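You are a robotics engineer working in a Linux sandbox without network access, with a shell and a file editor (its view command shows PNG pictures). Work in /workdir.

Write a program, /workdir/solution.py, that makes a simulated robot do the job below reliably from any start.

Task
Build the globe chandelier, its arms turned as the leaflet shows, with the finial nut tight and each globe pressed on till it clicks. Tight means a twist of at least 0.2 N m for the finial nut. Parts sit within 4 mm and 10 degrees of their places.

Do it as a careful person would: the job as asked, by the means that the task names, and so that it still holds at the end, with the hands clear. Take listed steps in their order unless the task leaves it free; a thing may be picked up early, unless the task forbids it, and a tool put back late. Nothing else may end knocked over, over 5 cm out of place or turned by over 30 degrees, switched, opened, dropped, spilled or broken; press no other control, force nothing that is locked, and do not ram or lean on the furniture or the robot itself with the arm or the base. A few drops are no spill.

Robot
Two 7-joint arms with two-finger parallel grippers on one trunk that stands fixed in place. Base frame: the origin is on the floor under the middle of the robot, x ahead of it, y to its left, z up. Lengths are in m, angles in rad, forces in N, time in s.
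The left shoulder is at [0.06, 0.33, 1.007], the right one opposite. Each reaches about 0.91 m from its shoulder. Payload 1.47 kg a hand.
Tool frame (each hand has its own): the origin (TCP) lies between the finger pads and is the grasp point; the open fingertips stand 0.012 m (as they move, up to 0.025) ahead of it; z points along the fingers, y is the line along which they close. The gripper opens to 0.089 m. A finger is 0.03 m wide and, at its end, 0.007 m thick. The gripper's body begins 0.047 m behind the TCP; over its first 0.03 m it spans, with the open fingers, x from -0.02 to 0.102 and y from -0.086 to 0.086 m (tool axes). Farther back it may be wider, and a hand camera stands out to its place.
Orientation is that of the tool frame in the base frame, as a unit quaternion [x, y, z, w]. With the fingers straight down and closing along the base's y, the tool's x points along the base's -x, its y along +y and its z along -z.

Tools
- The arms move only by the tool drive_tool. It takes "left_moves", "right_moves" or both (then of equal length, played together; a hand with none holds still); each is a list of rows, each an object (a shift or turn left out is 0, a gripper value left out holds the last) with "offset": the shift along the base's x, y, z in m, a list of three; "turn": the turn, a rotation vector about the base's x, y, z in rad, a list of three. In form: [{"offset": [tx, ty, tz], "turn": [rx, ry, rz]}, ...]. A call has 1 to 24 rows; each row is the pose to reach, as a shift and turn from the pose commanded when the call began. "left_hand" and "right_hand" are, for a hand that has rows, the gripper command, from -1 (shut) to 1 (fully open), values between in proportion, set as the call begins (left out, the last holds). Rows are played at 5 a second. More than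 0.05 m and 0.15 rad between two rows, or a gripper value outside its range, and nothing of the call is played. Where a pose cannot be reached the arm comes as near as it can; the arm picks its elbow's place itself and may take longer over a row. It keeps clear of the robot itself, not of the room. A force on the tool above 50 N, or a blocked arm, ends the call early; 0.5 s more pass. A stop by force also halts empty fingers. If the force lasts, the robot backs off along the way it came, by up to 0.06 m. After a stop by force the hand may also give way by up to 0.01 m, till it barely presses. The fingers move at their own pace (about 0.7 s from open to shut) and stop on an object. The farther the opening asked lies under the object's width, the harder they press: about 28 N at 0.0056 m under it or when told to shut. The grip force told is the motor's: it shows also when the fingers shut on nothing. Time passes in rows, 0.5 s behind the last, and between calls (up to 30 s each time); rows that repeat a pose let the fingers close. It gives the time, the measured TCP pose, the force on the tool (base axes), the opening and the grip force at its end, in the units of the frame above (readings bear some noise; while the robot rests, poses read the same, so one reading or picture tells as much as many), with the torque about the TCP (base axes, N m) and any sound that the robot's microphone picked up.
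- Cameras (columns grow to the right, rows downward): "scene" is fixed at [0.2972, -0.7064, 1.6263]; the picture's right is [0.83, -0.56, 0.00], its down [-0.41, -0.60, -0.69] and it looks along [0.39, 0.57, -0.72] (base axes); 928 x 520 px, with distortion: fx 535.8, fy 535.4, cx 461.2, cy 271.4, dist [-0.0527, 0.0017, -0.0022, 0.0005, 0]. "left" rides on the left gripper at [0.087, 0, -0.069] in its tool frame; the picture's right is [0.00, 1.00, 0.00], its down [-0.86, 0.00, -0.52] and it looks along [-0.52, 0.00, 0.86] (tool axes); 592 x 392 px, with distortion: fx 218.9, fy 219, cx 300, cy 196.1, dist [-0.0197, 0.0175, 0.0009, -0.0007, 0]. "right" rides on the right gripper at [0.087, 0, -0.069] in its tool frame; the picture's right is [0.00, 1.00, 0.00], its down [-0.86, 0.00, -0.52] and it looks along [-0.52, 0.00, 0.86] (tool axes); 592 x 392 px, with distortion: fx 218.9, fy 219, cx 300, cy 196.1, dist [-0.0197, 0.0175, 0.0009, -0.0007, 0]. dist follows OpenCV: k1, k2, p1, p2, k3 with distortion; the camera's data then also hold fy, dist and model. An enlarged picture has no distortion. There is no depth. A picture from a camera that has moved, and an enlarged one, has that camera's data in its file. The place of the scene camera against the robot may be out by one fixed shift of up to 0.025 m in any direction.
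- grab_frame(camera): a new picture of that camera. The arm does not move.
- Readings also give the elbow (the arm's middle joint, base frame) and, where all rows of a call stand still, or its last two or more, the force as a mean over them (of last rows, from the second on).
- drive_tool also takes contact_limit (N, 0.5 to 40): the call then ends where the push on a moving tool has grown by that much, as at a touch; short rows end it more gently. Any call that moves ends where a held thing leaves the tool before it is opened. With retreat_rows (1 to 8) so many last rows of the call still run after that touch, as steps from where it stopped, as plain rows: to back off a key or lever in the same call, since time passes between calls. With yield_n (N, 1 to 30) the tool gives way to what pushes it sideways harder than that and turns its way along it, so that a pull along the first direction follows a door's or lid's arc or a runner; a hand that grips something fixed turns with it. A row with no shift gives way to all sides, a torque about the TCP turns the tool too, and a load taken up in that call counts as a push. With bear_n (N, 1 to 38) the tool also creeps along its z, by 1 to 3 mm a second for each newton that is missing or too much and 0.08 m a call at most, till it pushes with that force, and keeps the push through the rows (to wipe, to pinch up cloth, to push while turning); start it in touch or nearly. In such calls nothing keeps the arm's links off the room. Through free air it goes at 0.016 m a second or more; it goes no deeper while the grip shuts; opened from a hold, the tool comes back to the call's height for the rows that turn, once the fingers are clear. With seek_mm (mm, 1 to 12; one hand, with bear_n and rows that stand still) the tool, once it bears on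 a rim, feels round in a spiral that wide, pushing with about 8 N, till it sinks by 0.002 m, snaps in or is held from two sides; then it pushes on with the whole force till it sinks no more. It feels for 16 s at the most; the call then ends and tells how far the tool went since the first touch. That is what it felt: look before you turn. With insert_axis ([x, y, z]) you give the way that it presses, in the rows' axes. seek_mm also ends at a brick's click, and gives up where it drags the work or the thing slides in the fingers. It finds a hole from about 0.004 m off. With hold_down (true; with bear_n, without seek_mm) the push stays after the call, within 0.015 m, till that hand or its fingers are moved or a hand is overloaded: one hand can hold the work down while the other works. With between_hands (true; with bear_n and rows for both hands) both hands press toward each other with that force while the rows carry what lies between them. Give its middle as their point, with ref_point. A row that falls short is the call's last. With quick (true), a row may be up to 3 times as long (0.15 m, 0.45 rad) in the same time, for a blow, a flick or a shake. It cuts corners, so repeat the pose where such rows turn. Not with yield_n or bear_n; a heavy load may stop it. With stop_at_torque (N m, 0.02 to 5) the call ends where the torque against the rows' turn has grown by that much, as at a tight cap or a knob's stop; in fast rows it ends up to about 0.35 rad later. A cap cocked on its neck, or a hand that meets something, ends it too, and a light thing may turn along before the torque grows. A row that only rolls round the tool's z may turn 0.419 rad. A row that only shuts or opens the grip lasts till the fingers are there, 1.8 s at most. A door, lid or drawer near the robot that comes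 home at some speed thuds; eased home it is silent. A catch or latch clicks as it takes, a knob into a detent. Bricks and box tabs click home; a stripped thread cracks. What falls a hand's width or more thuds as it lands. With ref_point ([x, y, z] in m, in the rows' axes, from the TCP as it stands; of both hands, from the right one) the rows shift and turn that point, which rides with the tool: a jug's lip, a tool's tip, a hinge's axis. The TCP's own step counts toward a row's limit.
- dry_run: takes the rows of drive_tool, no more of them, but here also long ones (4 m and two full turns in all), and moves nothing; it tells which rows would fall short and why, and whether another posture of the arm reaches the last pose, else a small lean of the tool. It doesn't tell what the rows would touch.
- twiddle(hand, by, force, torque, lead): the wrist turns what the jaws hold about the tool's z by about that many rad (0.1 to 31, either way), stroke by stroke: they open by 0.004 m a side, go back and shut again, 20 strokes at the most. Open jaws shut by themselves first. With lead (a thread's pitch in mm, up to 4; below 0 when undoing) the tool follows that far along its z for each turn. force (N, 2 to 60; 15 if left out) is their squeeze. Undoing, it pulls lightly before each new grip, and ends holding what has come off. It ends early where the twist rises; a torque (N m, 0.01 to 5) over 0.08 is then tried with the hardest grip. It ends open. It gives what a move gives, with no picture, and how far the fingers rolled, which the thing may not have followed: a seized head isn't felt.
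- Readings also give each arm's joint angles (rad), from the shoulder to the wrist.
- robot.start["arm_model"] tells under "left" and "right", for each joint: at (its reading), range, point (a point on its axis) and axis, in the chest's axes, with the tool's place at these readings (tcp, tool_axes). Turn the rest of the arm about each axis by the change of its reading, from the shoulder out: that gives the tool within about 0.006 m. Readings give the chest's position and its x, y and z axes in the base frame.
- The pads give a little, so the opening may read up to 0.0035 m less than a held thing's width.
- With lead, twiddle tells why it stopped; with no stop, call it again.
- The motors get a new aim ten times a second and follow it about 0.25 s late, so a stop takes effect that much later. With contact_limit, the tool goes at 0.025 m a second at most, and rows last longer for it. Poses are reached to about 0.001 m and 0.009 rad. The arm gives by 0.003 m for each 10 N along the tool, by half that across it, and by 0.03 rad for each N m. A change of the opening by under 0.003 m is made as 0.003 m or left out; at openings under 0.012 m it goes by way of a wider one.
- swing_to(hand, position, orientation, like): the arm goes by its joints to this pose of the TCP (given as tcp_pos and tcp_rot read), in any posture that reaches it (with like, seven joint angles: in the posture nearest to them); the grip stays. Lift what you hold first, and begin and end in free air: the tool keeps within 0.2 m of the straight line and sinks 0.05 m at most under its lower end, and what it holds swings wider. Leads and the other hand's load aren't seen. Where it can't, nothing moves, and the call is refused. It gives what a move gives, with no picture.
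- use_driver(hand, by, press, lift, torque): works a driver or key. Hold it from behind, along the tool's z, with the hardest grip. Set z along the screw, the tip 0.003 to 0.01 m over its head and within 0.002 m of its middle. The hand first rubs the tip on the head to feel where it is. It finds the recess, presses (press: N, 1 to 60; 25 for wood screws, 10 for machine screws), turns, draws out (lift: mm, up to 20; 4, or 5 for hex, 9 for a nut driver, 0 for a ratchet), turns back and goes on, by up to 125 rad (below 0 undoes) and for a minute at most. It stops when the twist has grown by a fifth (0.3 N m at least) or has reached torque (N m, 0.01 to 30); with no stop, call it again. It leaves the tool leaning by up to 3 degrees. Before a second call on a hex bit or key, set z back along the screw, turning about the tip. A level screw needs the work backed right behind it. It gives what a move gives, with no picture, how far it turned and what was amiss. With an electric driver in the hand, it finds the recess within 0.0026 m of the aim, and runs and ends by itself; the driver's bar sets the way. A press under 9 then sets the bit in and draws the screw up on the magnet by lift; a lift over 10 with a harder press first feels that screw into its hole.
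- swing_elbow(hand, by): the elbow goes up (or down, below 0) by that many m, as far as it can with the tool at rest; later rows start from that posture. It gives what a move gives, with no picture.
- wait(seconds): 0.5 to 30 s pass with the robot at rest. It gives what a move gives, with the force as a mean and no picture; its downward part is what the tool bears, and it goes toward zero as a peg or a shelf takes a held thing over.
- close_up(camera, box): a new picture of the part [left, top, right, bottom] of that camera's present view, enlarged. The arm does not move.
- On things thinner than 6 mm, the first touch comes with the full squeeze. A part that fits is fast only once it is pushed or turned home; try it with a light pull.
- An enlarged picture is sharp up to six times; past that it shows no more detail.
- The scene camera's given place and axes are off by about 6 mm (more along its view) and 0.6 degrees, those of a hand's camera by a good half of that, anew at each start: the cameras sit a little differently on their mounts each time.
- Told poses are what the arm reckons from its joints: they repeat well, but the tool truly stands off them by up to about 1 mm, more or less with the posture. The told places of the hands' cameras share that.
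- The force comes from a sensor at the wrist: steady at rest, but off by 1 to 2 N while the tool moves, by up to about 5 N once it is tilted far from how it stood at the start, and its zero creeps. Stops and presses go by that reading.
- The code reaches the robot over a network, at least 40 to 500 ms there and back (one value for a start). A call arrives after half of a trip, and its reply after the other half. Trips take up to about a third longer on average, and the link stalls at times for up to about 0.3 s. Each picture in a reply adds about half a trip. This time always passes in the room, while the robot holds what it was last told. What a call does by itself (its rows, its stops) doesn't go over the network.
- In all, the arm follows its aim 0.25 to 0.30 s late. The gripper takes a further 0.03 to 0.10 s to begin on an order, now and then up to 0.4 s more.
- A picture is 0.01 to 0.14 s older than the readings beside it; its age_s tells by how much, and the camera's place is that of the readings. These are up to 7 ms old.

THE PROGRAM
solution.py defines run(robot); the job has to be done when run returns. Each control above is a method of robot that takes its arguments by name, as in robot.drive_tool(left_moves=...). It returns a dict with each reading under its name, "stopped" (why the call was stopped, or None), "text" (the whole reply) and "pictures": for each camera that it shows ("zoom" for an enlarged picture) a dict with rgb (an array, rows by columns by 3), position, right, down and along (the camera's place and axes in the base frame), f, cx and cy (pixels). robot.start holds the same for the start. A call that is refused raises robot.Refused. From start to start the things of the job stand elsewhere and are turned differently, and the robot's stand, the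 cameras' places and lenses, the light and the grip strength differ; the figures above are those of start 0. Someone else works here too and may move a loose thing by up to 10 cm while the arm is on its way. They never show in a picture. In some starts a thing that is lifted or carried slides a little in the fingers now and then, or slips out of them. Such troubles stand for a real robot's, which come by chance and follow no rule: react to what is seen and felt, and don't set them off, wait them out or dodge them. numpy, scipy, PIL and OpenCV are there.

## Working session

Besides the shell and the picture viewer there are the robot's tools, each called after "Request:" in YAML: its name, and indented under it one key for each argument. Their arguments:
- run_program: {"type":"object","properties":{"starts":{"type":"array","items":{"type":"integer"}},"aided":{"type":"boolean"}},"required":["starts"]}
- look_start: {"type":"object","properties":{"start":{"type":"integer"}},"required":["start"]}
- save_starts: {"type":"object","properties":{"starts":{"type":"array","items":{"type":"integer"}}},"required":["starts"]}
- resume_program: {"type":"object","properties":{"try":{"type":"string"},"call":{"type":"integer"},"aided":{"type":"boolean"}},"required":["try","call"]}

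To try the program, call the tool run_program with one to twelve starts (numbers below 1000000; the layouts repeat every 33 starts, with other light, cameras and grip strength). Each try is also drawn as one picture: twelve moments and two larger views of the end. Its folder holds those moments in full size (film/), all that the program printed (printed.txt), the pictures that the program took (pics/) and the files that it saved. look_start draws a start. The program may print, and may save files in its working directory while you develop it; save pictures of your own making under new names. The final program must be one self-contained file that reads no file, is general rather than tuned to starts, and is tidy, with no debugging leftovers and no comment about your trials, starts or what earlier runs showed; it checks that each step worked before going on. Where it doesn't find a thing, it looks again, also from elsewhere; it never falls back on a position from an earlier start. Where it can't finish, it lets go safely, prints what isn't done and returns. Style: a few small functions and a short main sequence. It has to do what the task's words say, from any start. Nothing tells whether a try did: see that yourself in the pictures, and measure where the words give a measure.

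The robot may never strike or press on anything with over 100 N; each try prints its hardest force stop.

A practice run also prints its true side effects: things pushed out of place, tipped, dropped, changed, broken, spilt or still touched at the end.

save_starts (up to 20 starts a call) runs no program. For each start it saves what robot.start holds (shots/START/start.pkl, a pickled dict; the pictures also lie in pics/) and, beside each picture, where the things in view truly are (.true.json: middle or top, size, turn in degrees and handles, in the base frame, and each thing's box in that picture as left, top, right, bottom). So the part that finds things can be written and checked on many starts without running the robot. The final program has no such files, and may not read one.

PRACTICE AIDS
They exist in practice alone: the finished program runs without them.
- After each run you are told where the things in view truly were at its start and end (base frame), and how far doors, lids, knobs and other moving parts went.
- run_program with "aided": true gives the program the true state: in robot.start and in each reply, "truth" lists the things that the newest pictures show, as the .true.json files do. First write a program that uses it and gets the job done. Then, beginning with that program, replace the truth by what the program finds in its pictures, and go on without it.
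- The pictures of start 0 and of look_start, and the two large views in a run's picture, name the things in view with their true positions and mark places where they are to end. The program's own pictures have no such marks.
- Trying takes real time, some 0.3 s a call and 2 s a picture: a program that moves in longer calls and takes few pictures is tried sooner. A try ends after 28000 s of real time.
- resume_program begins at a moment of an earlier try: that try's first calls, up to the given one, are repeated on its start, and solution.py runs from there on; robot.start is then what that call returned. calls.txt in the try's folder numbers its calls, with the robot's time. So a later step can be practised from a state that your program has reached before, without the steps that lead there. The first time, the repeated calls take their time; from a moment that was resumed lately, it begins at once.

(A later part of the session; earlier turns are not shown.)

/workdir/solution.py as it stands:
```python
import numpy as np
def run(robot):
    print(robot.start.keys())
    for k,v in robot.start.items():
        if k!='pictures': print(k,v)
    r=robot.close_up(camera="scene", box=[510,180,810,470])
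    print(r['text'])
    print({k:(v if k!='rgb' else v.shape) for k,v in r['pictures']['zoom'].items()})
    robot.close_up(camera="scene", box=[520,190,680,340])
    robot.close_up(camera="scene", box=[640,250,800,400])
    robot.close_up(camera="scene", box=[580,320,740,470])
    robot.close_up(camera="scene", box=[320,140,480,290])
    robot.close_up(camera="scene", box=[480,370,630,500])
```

View /tmp/leaf.png

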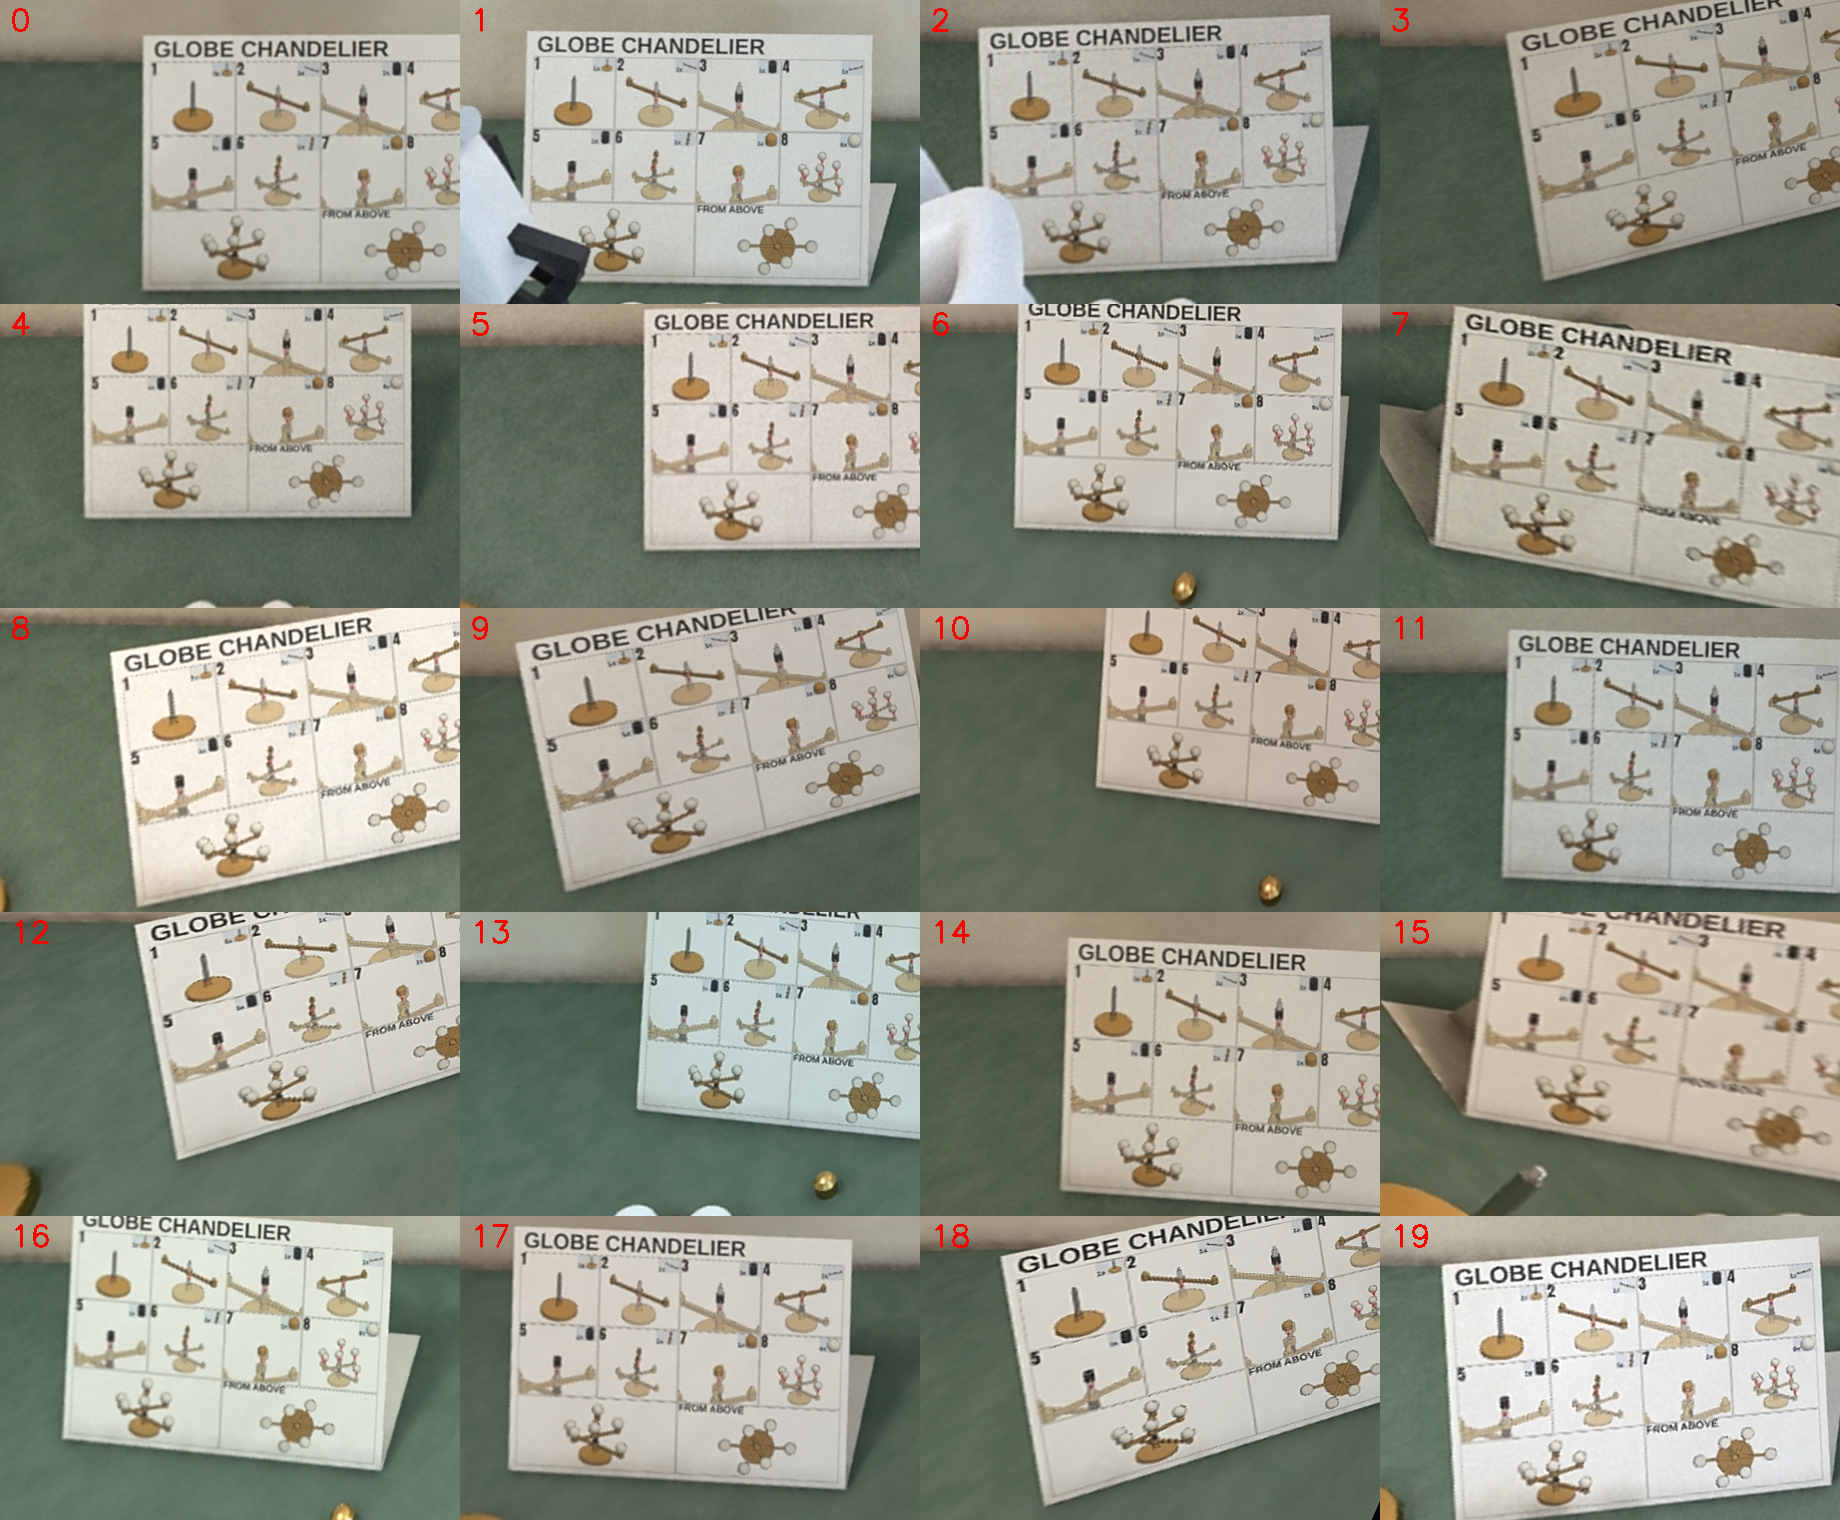

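```bash
mkdir -p /workdir/dev; cd /workdir; cat > dev/lib0.py <<'E'
import numpy as np, cv2, pickle
from scipy.spatial.transform import Rotation as Rot
np.set_printoptions(precision=4, suppress=True, linewidth=200)
R0=np.diag([-1.,1,-1])
def down(yaw, lean=0, lean_az=0):
    """yaw deg; lean deg: fingers point toward azimuth lean_az"""
    a=np.radians(lean_az)
    return Rot.from_rotvec(np.radians(lean)*np.array([np.sin(a),-np.cos(a),0])).as_matrix()@Rot.from_euler('z',yaw,degrees=True).as_matrix()@R0
class H:
    def __init__(s,robot,name):
        s.r=robot; s.n=name; s.last=robot.start
    @property
    def p(s): return np.array(s.last[s.n+'_tcp_pos'])
    @property
    def R(s): return Rot.from_quat(s.last[s.n+'_tcp_rot']).as_matrix()
    def show(s,tag=''):
        l=s.last;n=s.n
        print(tag,n,'t',l['time_s'],'p',s.p,'rv',np.degrees(Rot.from_matrix(s.R@R0).as_rotvec()).round(2),'F',l[n+'_contact_force'],'T',l[n+'_ft_torque'],'gap',l[n+'_finger_gap'],l[n+'_finger_force'],'q',l[n+'_joint angles'],'stop',l['stopped'],{k:v for k,v in l.items() if not k.startswith(('left_','right_','chest','text','truth','pictures','time_s','stopped','arm_model'))})
    def go(s,p=None,R=None,step=0.04,grip=None,turn=None,hold=0,**kw):
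        p=s.p if p is None else np.array(p,float)
        d=p-s.p
        w=np.zeros(3) if R is None else Rot.from_matrix(R@s.R.T).as_rotvec()
        if turn is not None: w=np.array([0,0,np.radians(turn)])
        n=max(1,int(np.ceil(max(np.linalg.norm(d)/step,np.linalg.norm(w)/0.14))))
        k=0
        while k<n:
            m=min(24-hold,n-k)
            rows=[{'offset':list(d*(i+1)/n),'turn':list(w*(i+1)/n)} for i in range(m)]
            rows+=[rows[-1]]*hold
            a={s.n+'_moves':rows}; a.update(kw)
            if grip is not None: a[s.n+'_hand']=grip
            s.last=s.r.drive_tool(**a); k+=m
            if s.last['stopped']: break
        return s.last
    def rel(s,d,**kw): return s.go(s.p+np.array(d),**kw)
    def grip(s,gap):
        s.last=s.r.drive_tool(**{s.n+'_moves':[{'offset':[0,0,0]}],s.n+'_hand':float(np.clip(gap/0.089*2-1,-1,1))}); return s.last
    def swing(s,p,R,like=None):
        kw={} if like is None else {'like':like}
        s.last=s.r.swing_to(hand=s.n,position=list(map(float,p)),orientation=list(Rot.from_matrix(R).as_quat()),**kw); return s.last
    def pic(s): return s.r.grab_frame(camera=s.n)['pictures'][s.n]
    def zoom(s,P,rad,cam=None):
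        cam=cam or s.n
        if cam=='scene': c=s.r.start['pictures']['scene']; pos=c['position']; A=np.array([c['right'],c['down'],c['along']])
        else:
            c=s.r.start['pictures'][cam]; pos=s.p+s.R@np.array([0.087,0,-0.069]); A=np.array([[0,1,0],[-.857,0,-.515],[-.515,0,.857]])@s.R.T
        v=A@(np.array(P)-pos); u=v[:2]/v[2]*c['f']+[c['cx'],c['cy']]; r=rad/v[2]*c['f']
        return s.r.close_up(camera=cam,box=[int(u[0]-1.5*r),int(u[1]-r),int(u[0]+1.5*r),int(u[1]+r)])['pictures']['zoom']
def truth(rep,name): return [t for t in rep['truth'] if name in t['name']]
E
cat > dev/e1.py <<'E'
def run(robot):
    L=H(robot,'left'); R=H(robot,'right'); T=robot.start
    st=np.array(truth(T,'stem')[0]['centre']); sh=np.array(truth(T,'short')[0]['centre'])
    L.go([0.55,0.22,0.95]); print(L.last['text']); print(L.last.keys(), L.last.get('pictures',{}).keys())
    for p in ([0.739,0.041,0.94],[0.70,0.041,0.94],[0.68,0.041,0.94],[0.739,0.041,0.85]):
        d=np.array(p)-L.p
        print(p, robot.dry_run(left_moves=[{'offset':list(d)}])['text'])
    L.go([sh[0]-0.03,sh[1],0.84],down(0)); L.show()
    L.pic(); L.zoom(sh,0.03); L.zoom(sh+[0.08,0.011,0],0.03); L.zoom(sh-[0.08,0.011,0],0.03)
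    L.zoom(L.p+[0,0,0.08],0.14,'scene')
    L.go([0.62,0.1,0.95],down(0)); L.go([0.64,st[1],0.93],down(0,20,0)); L.show()
    L.pic(); L.zoom([st[0],st[1],0.92],0.03); L.zoom([st[0],st[1],0.78],0.07)
    L.zoom(L.p+[0,0,0.08],0.14,'scene')
    L.go([0.5,0.25,1.0],down(0))
    nut=np.array(truth(T,'nut')[0]['centre']); sl=np.array(truth(T,'sleeve')[0]['centre'])
    R.go([0.5,-0.3,1.0],down(-20)); R.show()
    R.go([sl[0]-0.02,sl[1],0.82],down(-30)); R.show(); R.pic(); R.zoom(sl,0.03)
    R.go([nut[0]-0.06,nut[1],0.85],down(-30,15,0)); R.show(); R.pic(); R.zoom(nut,0.03); R.zoom([0.739,-0.335,0.775],0.04)
    R.zoom(R.p+[0,0,0.08],0.14,'scene')
    print(R.last['truth'])
E
cat dev/lib0.py dev/e1.py > solution.py
```

```text
(no output)
```

Request:
run_program:
  starts: [0]
  aided: true

```text
start 0: the program ran to its end; ended at 27 s after 27 calls; force stops 0; side effects: none; picture: runs/003_start0/film.png
truly, at the start (base frame, m): chandelier stem middle [0.739, 0.041, 0.835], turned -73.0 degrees; long brass arm middle [0.69, 0.315, 0.76], turned -2.0 degrees; spacer sleeve middle [0.576, -0.455, 0.755], turned -101.0 degrees; medium brass arm middle [0.728, 0.425, 0.76], turned 7.0 degrees; spacer sleeve middle [0.71, -0.396, 0.755], turned -92.0 degrees; short brass arm middle [0.673, 0.242, 0.76], turned 8.0 degrees; opal globe middle [0.569, -0.25, 0.775], turned -90.0 degrees; opal globe middle [0.654, -0.25, 0.775], turned -90.0 degrees; opal globe middle [0.739, -0.25, 0.775], turned -90.0 degrees; opal globe middle [0.569, -0.335, 0.775], turned -90.0 degrees; opal globe middle [0.654, -0.335, 0.775], turned -90.0 degrees; opal globe middle [0.739, -0.335, 0.775], turned -90.0 degrees; finial nut middle [0.758, -0.461, 0.753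], turned -103.0 degrees
truly, at the end (base frame, m): chandelier stem middle [0.739, 0.041, 0.835], turned -73.0 degrees; long brass arm middle [0.69, 0.315, 0.76], turned -2.0 degrees; spacer sleeve middle [0.535, -0.527, 0.755], turned -100.0 degrees; medium brass arm middle [0.728, 0.425, 0.76], turned 7.0 degrees; spacer sleeve middle [0.71, -0.396, 0.755], turned -92.0 degrees; short brass arm middle [0.673, 0.242, 0.76], turned 8.0 degrees; opal globe middle [0.569, -0.25, 0.775], turned -90.0 degrees; opal globe middle [0.654, -0.25, 0.775], turned -90.0 degrees; opal globe middle [0.739, -0.25, 0.775], turned -90.0 degrees; opal globe middle [0.654, -0.335, 0.775], turned -90.0 degrees; opal globe middle [0.739, -0.335, 0.775], turned -90.0 degrees; finial nut middle [0.758, -0.461, 0.753], turned -103.0 degrees; leaflet middle [0.902, -0.393, 0.873], turned -90.0 degrees
[ 0.5562 -0.454   0.8199] rv [ -0.23  -0.23 -29.66] F [0.0, 0.9, 0.8] T [-0.13, 0.01, 0.0] gap 0.0889 0.1 q [1.925, -0.639, -2.068, 2.019, -0.724, 0.92, -2.374] stop None {"right joints allow a turn about the tool's z of": [5.76, -0.873]}
 right t 24.8 p [ 0.698  -0.4618  0.8494] rv [  4.19 -14.53 -30.11] F [0.1, 0.4, 0.3] T [-0.06, 0.02, -0.01] gap 0.0889 0.0 q [2.173, -0.84, -2.18, 1.639, -0.836, 0.826, -2.351] stop None {"right joints allow a turn about the tool's z of": [5.934, -0.873]}
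[{'name': 'chandelier stem', 'centre': [0.739, 0.041, 0.835], 'size': [0.156, 0.156, 0.19], 'yaw': -73.0, 'tilt': 0, 'foot_top_z': [0.74, 0.93]}, {'name': 'long brass arm', 'centre': [0.69, 0.315, 0.76], 'size': [0.328, 0.033, 0.041], 'yaw': -2.0, 'tilt': 0, 'foot_top_z': [0.74, 0.781]}, {'name': 'spacer sleeve', 'centre': [0.535, -0.527, 0.755], 'size': [0.024, 0.024, 0.03], 'yaw': -100.0, 'tilt': 0, 'foot_top_z': [0.74, 0.77]}, {'name': 'medium brass arm', 'centre': [0.728, 0.425, 0.76], 'size': [0.258, 0.033, 0.041], 'yaw': 7.0, 'tilt': 0, 'foot_top_z': [0.74, 0.781]}, {'name': 'spacer sleeve', 'centre': [0.71, -0.396, 0.755], 'size': [0.024, 0.024, 0.03], 'yaw': -92.0, 'tilt': 0, 'foot_top_z': [0.74, 0.77]}, {'name': 'short brass arm', 'centre': [0.673, 0.242, 0.76], 'size': [0.188, 0.033, 0.041], 'yaw': 8.0, 'tilt': 0, 'foot_top_z': [0.74, 0.781]}, {'name': 'opal globe', 'centre': [0.569, -0.25, 0.775], 'size': [0.053, 0.053, 0.051], 'yaw': -90.0, 'tilt': 0, 'foot_top_z': [0.75, 0.801]}, {'name': 'opal globe', 'centre': [0.654, -0.25, 0.775], 'size': [0.053, 0.053, 0.051], 'yaw': -90.0, 'tilt': 0, 'foot_top_z': [0.75, 0.801]}, {'name': 'opal globe', 'centre': [0.739, -0.25, 0.775], 'size': [0.053, 0.053, 0.051], 'yaw': -90.0, 'tilt': 0, 'foot_top_z': [0.75, 0.801]}, {'name': 'opal globe', 'centre': [0.569, -0.335, 0.775], 'size': [0.053, 0.053, 0.051], 'yaw': -90.0, 'tilt': 0, 'foot_top_z': [0.75, 0.801]}, {'name': 'opal globe', 'centre': [0.654, -0.335, 0.775], 'size': [0.053, 0.053, 0.051], 'yaw': -90.0, 'tilt': 0, 'foot_top_z': [0.75, 0.801]}, {'name': 'opal globe', 'centre': [0.739, -0.335, 0.775], 'size': [0.053, 0.053, 0.051], 'yaw': -90.0, 'tilt': 0, 'foot_top_z': [0.75, 0.801]}, {'name': 'finial nut', 'centre': [0.758, -0.461, 0.753], 'size': [0.027, 0.027,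 0.026], 'yaw': -103.0, 'tilt': 0, 'foot_top_z': [0.74, 0.766]}, {'name': 'leaflet', 'centre': [0.902, -0.393, 0.873], 'size': [0.42, 0.193, 0.265], 'yaw': -90.0, 'tilt': 0, 'foot_top_z': [0.74, 1.005]}]
```

```bash
cd /workdir; grep -v "^\[{" runs/003_start0/printed.txt | cut -c1-700; ls runs/003_start0/pics/*.png | xargs -n1 basename | tr '\n' ' '; cat > dev/mont.py <<'E'
import sys,cv2,numpy as np
# usage: mont.py out cols width files...
out,cols,w=sys.argv[1],int(sys.argv[2]),int(sys.argv[3]); fs=sys.argv[4:]
h=w*2//3; ims=[]
for f in fs:
    im=cv2.imread(f); s=min(w/im.shape[1],h/im.shape[0]); im=cv2.resize(im,None,fx=s,fy=s,interpolation=cv2.INTER_AREA if s<1 else cv2.INTER_CUBIC)
    c=np.zeros((h,w,3),np.uint8); c[:im.shape[0],:im.shape[1]]=im[:h,:w]; cv2.putText(c,f.split('/')[-1][:-4],(4,16),0,0.5,(0,0,255),1); ims.append(c)
while len(ims)%cols: ims.append(np.zeros((h,w,3),np.uint8))
cv2.imwrite(out,np.vstack([np.hstack(ims[i:i+cols]) for i in range(0,len(ims),cols)]))
E
```

```text
time_s: 1.8
left_tcp_pos: [0.5499, 0.2201, 0.9497]
left_tcp_rot: [-0.001, 1.0, -0.001, 0.0]
left_contact_force: [0.3, -0.1, 0.1]
left_ft_torque: [0.02, 0.05, 0.02]
left_finger_gap: 0.0889
left_finger_force: 0.1
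left_joint angles: [-0.047, 0.127, 0.281, 1.943, -0.038, 1.075, -2.892]
left_elbow: [0.1481, 0.3199, 1.291]
right_tcp_pos: [0.3778, -0.2673, 1.0978]
right_tcp_rot: [0.0, 1.0, 0.004, -0.001]
right_contact_force: [-0.1, 0.4, 0.2]
right_ft_torque: [-0.06, 0.0, 0.0]
right_finger_gap: 0.0889
right_finger_force: 0.1
right_joint angles: [1.285, -0.777, -0.693, 2.117, -0.461, 1.658, -2.436]
right_elbow: [0.0419, -0.5091, 1.2439]
left joints allow a turn about the tool's z of: [0.175, -5.934]
chest position: [0.0001, 0.0001, 1.0071]
chest axes: [[1.0, 0.0001, 0.0], [-0.0001, 1.0, -0.0001], [0.0, 0.0001, 1.0]]
dict_keys(['stopped', 'text', 'time_s', 'left_tcp_pos', 'left_tcp_rot', 'left_contact_force', 'left_ft_torque', 'left_finger_gap', 'left_finger_force', 'left_joint angles', 'left_elbow', 'right_tcp_pos', 'right_tcp_rot', 'right_contact_force', 'right_ft_torque', 'right_finger_gap', 'right_finger_force', 'right_joint angles', 'right_elbow', "left joints allow a turn about the tool's z of", 'chest position', 'chest axes', 'truth', 'pictures']) dict_keys([])
[0.739, 0.041, 0.94] left hand would fall short: row 1 (row 1: the arm is stretched; short by 0.042 m and 0.0 rad; no clear posture reaches the last pose from here; it does with the tool turned by [0.0, -0.524, 0.0] rad about the base axes)
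[0.7, 0.041, 0.94] every row is in reach
[0.68, 0.041, 0.94] every row is in reach
[0.739, 0.041, 0.85] left hand would fall short: row 1 (row 1: the arm is stretched; short by 0.024 m and 0.0 rad; no clear posture reaches the last pose from here; it does with the tool turned by [0.0, -0.524, 0.0] rad about the base axes)
 left t 5.7 p [0.6433 0.2422 0.8411] rv [0. 0. 0.] F [-0.1, -0.1, 0.4] T [0.03, -0.01, 0.02] gap 0.0889 0.0 q [-0.045, 0.545, 0.23, 1.684, -0.148, 0.93, -2.897] stop None {"left joints allow a turn about the tool's z of": [0.524, -6.283]}
 left t 12.6 p [0.6399 0.0399 0.93  ] rv [  0.12 -19.92  -0.12] F [0.5, -0.6, -0.1] T [0.07, 0.06, 0.02] gap 0.0889 0.0 q [0.29, 0.442, 0.257, 1.676, -0.403, 0.77, -2.384] stop None {"left joints allow a turn about the tool's z of": [0.698, -6.283]}
 right t 19.6 p [ 0.5    -0.3002  1.0002] rv [  0.     0.35 -19.92] F [-0.1, 0.3, 0.0] T [-0.04, -0.01, 0.0] gap 0.0889 0.1 q [1.471, -0.419, -1.23, 2.047, -0.41, 1.272, -2.393] stop None {"right joints allow a turn about the tool's z of": [5.585, -1.222]}
 right t 21.9 p [ 0.5562 -0.454   0.8199] rv [ -0.23  -0.23 -29.66] F [0.0, 0.9, 0.8] T [-0.13, 0.01, 0.0] gap 0.0889 0.1 q [1.925, -0.639, -2.068, 2.019, -0.724, 0.92, -2.374] stop None {"right joints allow a turn about the tool's z of": [5.76, -0.873]}
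 right t 24.8 p [ 0.698  -0.4618  0.8494] rv [  4.19 -14.53 -30.11] F [0.1, 0.4, 0.3] T [-0.06, 0.02, -0.01] gap 0.0889 0.0 q [2.173, -0.84, -2.18, 1.639, -0.836, 0.826, -2.351] stop None {"right joints allow a turn about the tool's z of": [5.934, -0.873]}
000_left.png 000_right.png 000_scene.png 008_left.png 009_zoom.png 010_zoom.png 011_zoom.png 012_zoom.png 016_left.png 017_zoom.png 018_zoom.png 019_zoom.png 024_right.png 025_zoom.png 028_right.png 029_zoom.png 030_zoom.png 031_zoom.png 
```

```bash
cd /workdir/runs/003_start0/pics; python3 ../../../dev/mont.py /tmp/a.png 3 620 008_left.png 009_zoom.png 010_zoom.png 012_zoom.png 016_left.png 017_zoom.png 018_zoom.png 019_zoom.png 024_right.png 029_zoom.png 030_zoom.png 031_zoom.png
```

```text
(no output)
```

View /tmp/a.png

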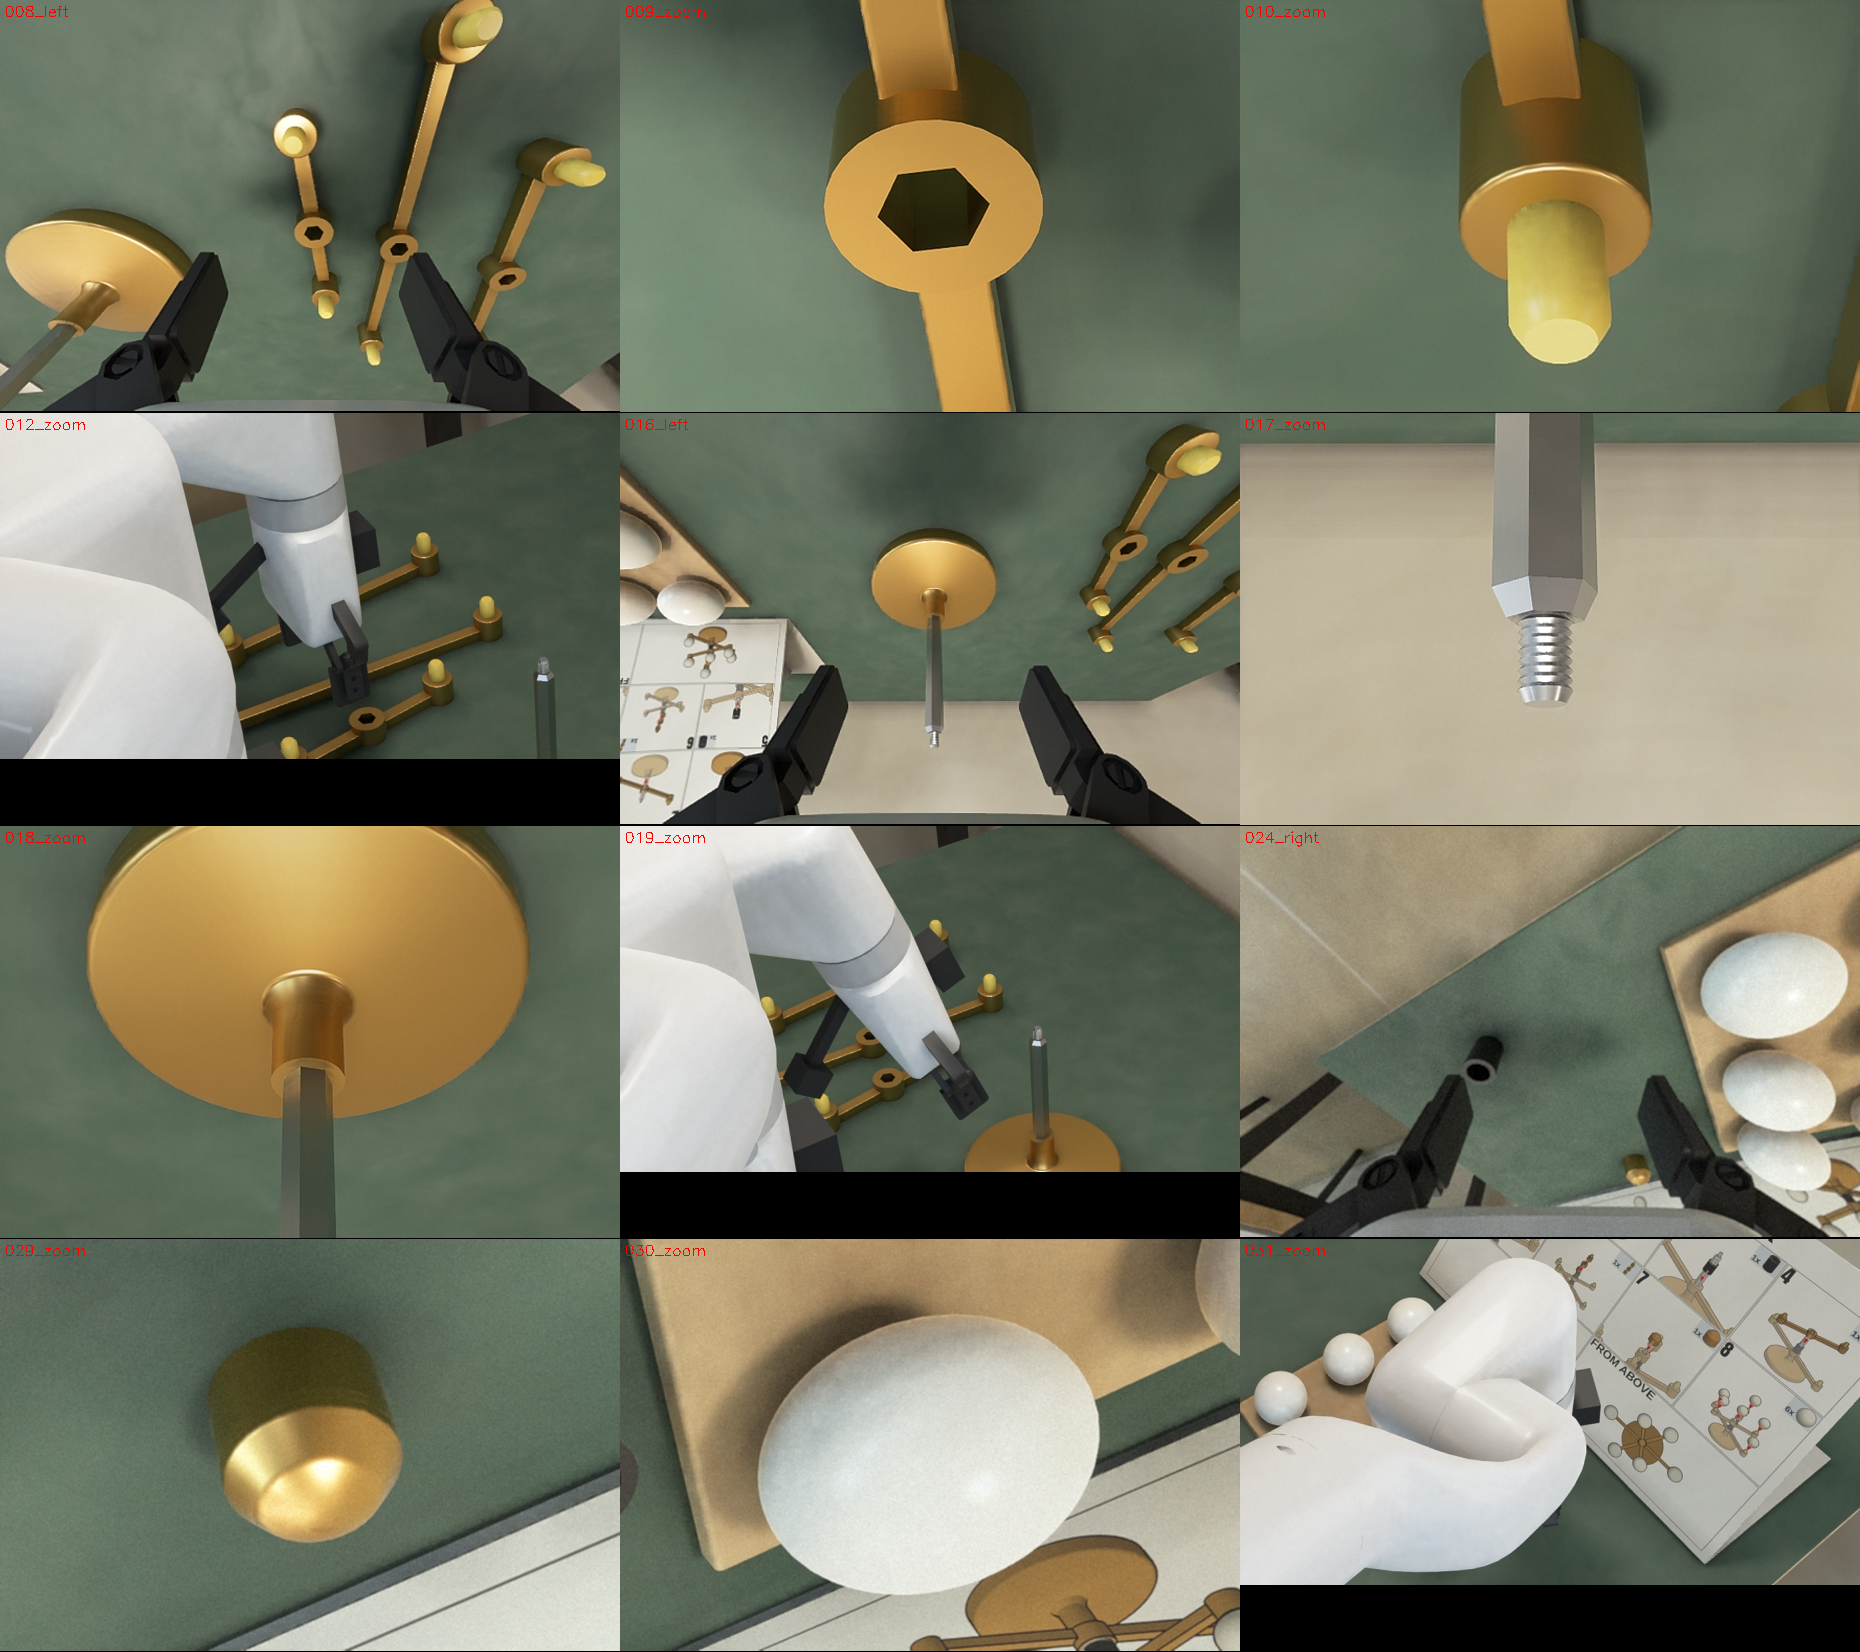

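```bash
cd /workdir; cat > dev/vis.py <<'E'
import numpy as np, cv2, json
def load(f):
    f=f.rsplit('.',1)[0] if f.endswith(('.png','.json')) else f
    c=json.load(open(f+'.json'))
    for k in ('position','right','down','along','dist'):
        if k in c: c[k]=np.array(c[k],float)
    c['rgb']=cv2.cvtColor(cv2.imread(f+'.png'),cv2.COLOR_BGR2RGB); return c
def proj(c,P):
    P=np.asarray(P,float)-c['position']; z=P@c['along']; x=P@c['right']/z; y=P@c['down']/z
    if 'dist' in c:
        k1,k2,p1,p2,k3=c['dist']; r2=x*x+y*y; k=1+k1*r2+k2*r2*r2
        x,y=x*k+2*p1*x*y+p2*(r2+2*x*x),y*k+p1*(r2+2*y*y)+2*p2*x*y
    return np.stack([x*c['f']+c['cx'],y*c.get('fy',c['f'])+c['cy']],-1)
def rect(c,o,eu,ev,hu,hv,res,grid=0.005):
    nu,nv=int(hu/res),int(hv/res)
    u,v=np.meshgrid(np.arange(-nu,nu+1)*res,np.arange(-nv,nv+1)*res)
    p=proj(c,np.array(o)+u[...,None]*np.array(eu)+v[...,None]*np.array(ev)).astype('f')
    im=cv2.remap(c['rgb'],p[...,0],p[...,1],cv2.INTER_CUBIC)
    if grid:
        s=grid/res
        ov=im.copy()
        for k in range(-100,100):
            col=(255,0,0) if k==0 else (0,0,255) if k%2==0 else (0,160,255)
            cv2.line(ov,(int(round(nu+k*s)),0),(int(round(nu+k*s)),2*nv),col,1); cv2.line(ov,(0,int(round(nv+k*s))),(2*nu,int(round(nv+k*s))),col,1)
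        im=cv2.addWeighted(im,0.65,ov,0.35,0)
    return im
def save(f,im): cv2.imwrite(f,cv2.cvtColor(im,cv2.COLOR_RGB2BGR))
def hcat(ims):
    h=max(i.shape[0] for i in ims); return np.hstack([np.pad(i,((0,h-i.shape[0]),(0,4),(0,0))) for i in ims])
def vcat(ims):
    h=max(i.shape[1] for i in ims); return np.vstack([np.pad(i,((0,4),(0,h-i.shape[1]),(0,0))) for i in ims])
E
cat > /tmp/t.py <<'E'
import sys; sys.path.insert(0,'/workdir/dev')
from vis import *
d='runs/003_start0/pics/'
print(open(d+'009_zoom.json').read(), open(d+'008_left.json').read())
a=rect(load(d+'009_zoom'),[0.673,0.242,0.76],[0,-1,0],[-1,0,0],0.025,0.025,0.0001)
b=rect(load(d+'010_zoom'),[0.752,0.253,0.76],[0,-1,0],[0,0,-1],0.025,0.035,0.0001)
c=rect(load(d+'017_zoom'),[0.739,0.041,0.91],[0,-1,0],[0,0,-1],0.02,0.035,0.0001)
e=rect(load(d+'018_zoom'),[0.739,0.041,0.78],[0,-1,0],[0,0,-1],0.04,0.07,0.0002)
save('/tmp/a.png',hcat([a,b,c,e]))
E
python3 /tmp/t.py
```

```text
{"position": [0.5562, 0.2423, 0.9108], "right": [-0.0019, 1.0, 0.0], "down": [0.8568, 0.0015, 0.5156], "along": [0.5156, 0.0009, -0.8568], "f": 1226.5, "cx": 301.4, "cy": 51.0, "age_s": 0.035} {"position": [0.5562, 0.2423, 0.9109], "right": [-0.0018, 1.0, -0.0001], "down": [0.8567, 0.0015, 0.5157], "along": [0.5157, 0.0009, -0.8567], "f": 218.9, "cx": 300.0, "cy": 196.1, "fy": 219.0, "dist": [-0.0197, 0.0175, 0.0009, -0.0007, 0], "model": "radial", "age_s": 0.026}
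```

View /tmp/a.png

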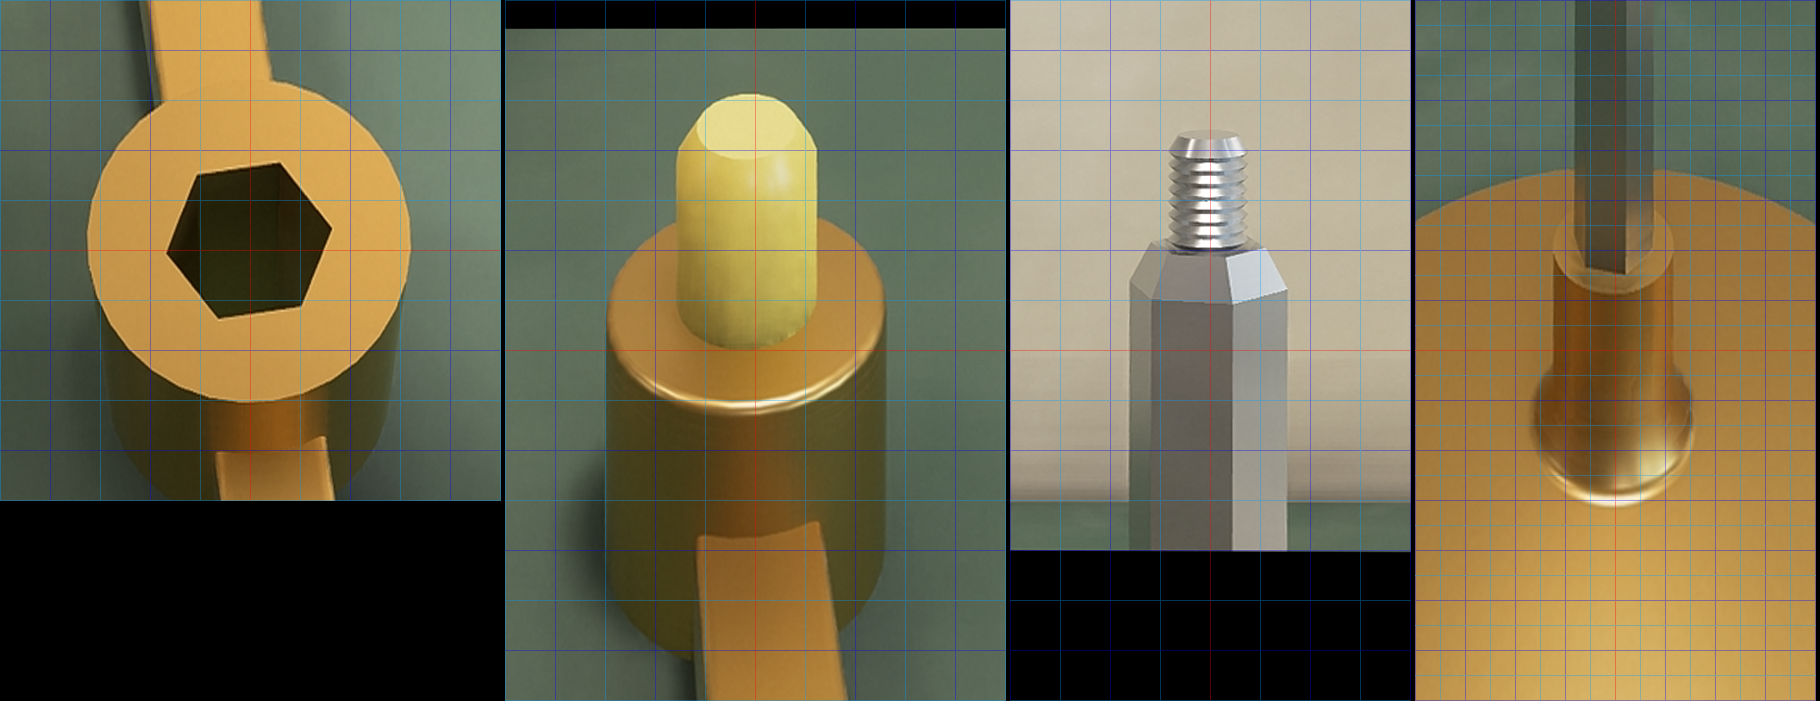

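```bash
cd /workdir; cat >> dev/lib0.py <<'E'
def see(robot,name,cam='scene'):
    return truth(robot.grab_frame(camera=cam),name)
def wrap(a,per=360): return (a+per/2)%per-per/2
def weigh(h,tag=''):
    h.last=h.r.wait(seconds=1); h.show(tag)
E
cat > dev/e2.py <<'E'
def run(robot):
    L=H(robot,'left'); R=H(robot,'right'); T=robot.start
    t=truth(T,'stem')[0]; st=np.array(t['centre'])
    az=-25+wrap(t['yaw']+90+25,60); print('az',az)
    u=np.array([np.cos(np.radians(az)),np.sin(np.radians(az)),0])
    G=np.array([st[0],st[1],0.895]); Rg=down(az,35,az)
    print(robot.dry_run(left_moves=[{'offset':list(G-L.p),'turn':list(Rot.from_matrix(Rg@L.R.T).as_rotvec())}])['text'])
    L.go(G-Rg[:,2]*0.08,Rg,grip=0); weigh(L,'pre')
    print(see(robot,'stem','left'))
    L.go(G,Rg,step=0.02); L.pic(); L.grip(0); L.show('grip')
    L.rel([0,0,0.02],step=0.005); weigh(L,'lifted'); print(see(robot,'stem'))
    L.go([0.585,-0.03,L.p[2]],down(0,35,0),step=0.02); weigh(L,'carried'); print(see(robot,'stem'))
    L.rel([0,0,-0.021],step=0.005); weigh(L,'down'); L.grip(0.05)
    L.go(L.p-L.R[:,2]*0.08); L.show(); print(see(robot,'stem','left'))
    L.go([0.5,0.2,1.05],down(0)); 
    L.go([0.6,0.3,0.95],turn=180); L.show()
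    t=see(robot,'long','left')[0]; print(t); c=np.array(t['centre']); a=t['yaw']
    u=np.array([np.cos(np.radians(a)),np.sin(np.radians(a)),0])
    # camera must face away from the hub: yaw 180 -> camera on +x side
    G=c+0.06*u; 
    print(robot.dry_run(left_moves=[{'offset':list(np.r_[G[:2],0.77]-L.p)}])['text'])
    L.grip(0.03); L.go([0.6,0.15,0.80],step=0.03); weigh(L)
    L.rel([0,0,-0.06],step=0.004,contact_limit=3); L.show('table touch gap 30'); print(L.last['text'][-300:])
    L.rel([0,0,0.02]); L.grip(0.012); L.rel([0,0,-0.04],step=0.004,contact_limit=3); L.show('table touch gap 12')
    L.rel([0,0,0.02]); L.grip(0.0); L.rel([0,0,-0.04],step=0.004,contact_limit=3); L.show('table touch gap 0')
    L.rel([0,0,0.02]); L.grip(0.053); L.rel([0,0,-0.04],step=0.004,contact_limit=3); L.show('table touch gap 53')
    L.rel([0,0,0.1])
E
cat dev/lib0.py dev/e2.py > solution.py
```

```text
(no output)
```

Request:
run_program:
  starts: [0]
  aided: true

```text
start 0: the program ran to its end; ended at 63 s after 36 calls; force stops 0; side effects: none; picture: runs/004_start0/film.png
truly, at the start (base frame, m): chandelier stem middle [0.739, 0.041, 0.835], turned -73.0 degrees; long brass arm middle [0.69, 0.315, 0.76], turned -2.0 degrees; spacer sleeve middle [0.576, -0.455, 0.755], turned -101.0 degrees; medium brass arm middle [0.728, 0.425, 0.76], turned 7.0 degrees; spacer sleeve middle [0.71, -0.396, 0.755], turned -92.0 degrees; short brass arm middle [0.673, 0.242, 0.76], turned 8.0 degrees; opal globe middle [0.569, -0.25, 0.775], turned -90.0 degrees; opal globe middle [0.654, -0.25, 0.775], turned -90.0 degrees; opal globe middle [0.739, -0.25, 0.775], turned -90.0 degrees; opal globe middle [0.569, -0.335, 0.775], turned -90.0 degrees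; opal globe middle [0.654, -0.335, 0.775], turned -90.0 degrees; opal globe middle [0.739, -0.335, 0.775], turned -90.0 degrees; finial nut middle [0.758, -0.461, 0.753], turned -103.0 degrees
truly, at the end (base frame, m): chandelier stem middle [0.587, -0.031, 0.835], turned -30.0 degrees; long brass arm middle [0.69, 0.315, 0.76], turned -2.0 degrees; spacer sleeve middle [0.576, -0.455, 0.755], turned -101.0 degrees; medium brass arm middle [0.728, 0.425, 0.76], turned 7.0 degrees; spacer sleeve middle [0.71, -0.396, 0.755], turned -92.0 degrees; short brass arm middle [0.673, 0.242, 0.76], turned 8.0 degrees; opal globe middle [0.569, -0.25, 0.775], turned -90.0 degrees; opal globe middle [0.654, -0.25, 0.775], turned -90.0 degrees; opal globe middle [0.739, -0.25, 0.775], turned -90.0 degrees; opal globe middle [0.569, -0.335, 0.775], turned -90.0 degrees; opal globe middle [0.654, -0.335, 0.775], turned -90.0 degrees; opal globe middle [0.739, -0.335, 0.775], turned -90.0 degrees; finial nut middle [0.758, -0.461, 0.753], turned -103.0 degrees
-0.4, 0.5] T [0.08, -0.02, 0.01] gap 0.0495 0.1 q [-0.426, 0.29, 0.541, 1.772, -0.162, 1.124, 0.169] stop None {"left joints allow a turn about the tool's z of": [3.665, -2.967]}
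{'name': 'long brass arm', 'centre': [0.69, 0.315, 0.76], 'size': [0.328, 0.033, 0.041], 'yaw': -2.0, 'tilt': 0, 'foot_top_z': [0.74, 0.781]}
every row is in reach
 left t 42.8 p [0.6002 0.1503 0.7998] rv [  0.   0. 180.] F [-0.5, -0.4, 0.3] T [0.05, -0.06, 0.01] gap 0.0296 0.1 q [-0.127, 0.604, 0.511, 1.799, -0.382, 0.838, 0.569] stop None {}
table touch gap 30 left t 45.9 p [0.6002 0.1506 0.7648] rv [  0.   0. 180.] F [-0.4, -0.5, 1.6] T [0.1, -0.03, 0.01] gap 0.0296 0.0 q [-0.099, 0.667, 0.473, 1.805, -0.417, 0.77, 0.59] stop stopped in row 11 (left hand): the force on the tool changed by as much as was asked; the commanded pose now lies on the row's line, as far along as the tool got {"left joints allow a turn about the tool's z of": [4.014, -3.316]}
out the tool's z of: [4.014, -3.316]
chest position: [0.0001, 0.0, 1.0071]
chest axes: [[1.0, 0.0, 0.0], [0.0, 1.0, 0.0], [0.0, 0.0, 1.0]]
stopped in row 11 (left hand): the force on the tool changed by as much as was asked; the commanded pose now lies on the row's line, as far along as the tool got
table touch gap 12 left t 50.7 p [0.6004 0.1501 0.7648] rv [  0.   0. 180.] F [-0.3, -0.1, 0.9] T [0.04, 0.0, 0.01] gap 0.0117 0.0 q [-0.094, 0.667, 0.468, 1.803, -0.412, 0.77, 0.588] stop stopped in row 7 (left hand): the force on the tool changed by as much as was asked; the commanded pose now lies on the row's line, as far along as the tool got {"left joints allow a turn about the tool's z of": [4.014, -3.316]}
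table touch gap 0 left t 55.5 p [0.6002 0.1496 0.7643] rv [  0.   0. 180.] F [-0.2, -0.3, 1.1] T [0.09, 0.01, 0.01] gap 0.0 22.9 q [-0.087, 0.667, 0.461, 1.805, -0.407, 0.766, 0.585] stop stopped in row 8 (left hand): the force on the tool changed by as much as was asked; the commanded pose now lies on the row's line, as far along as the tool got {"left joints allow a turn about the tool's z of": [4.014, -3.316]}
table touch gap 53 left t 60.7 p [0.6003 0.1505 0.7624] rv [  0.   0. 180.] F [-0.1, -0.3, 1.1] T [0.08, 0.01, 0.02] gap 0.0526 0.0 q [-0.082, 0.668, 0.452, 1.805, -0.403, 0.763, 0.583] stop stopped in row 8 (left hand): the force on the tool changed by as much as was asked; the commanded pose now lies on the row's line, as far along as the tool got {"left joints allow a turn about the tool's z of": [4.014, -3.316]}
```

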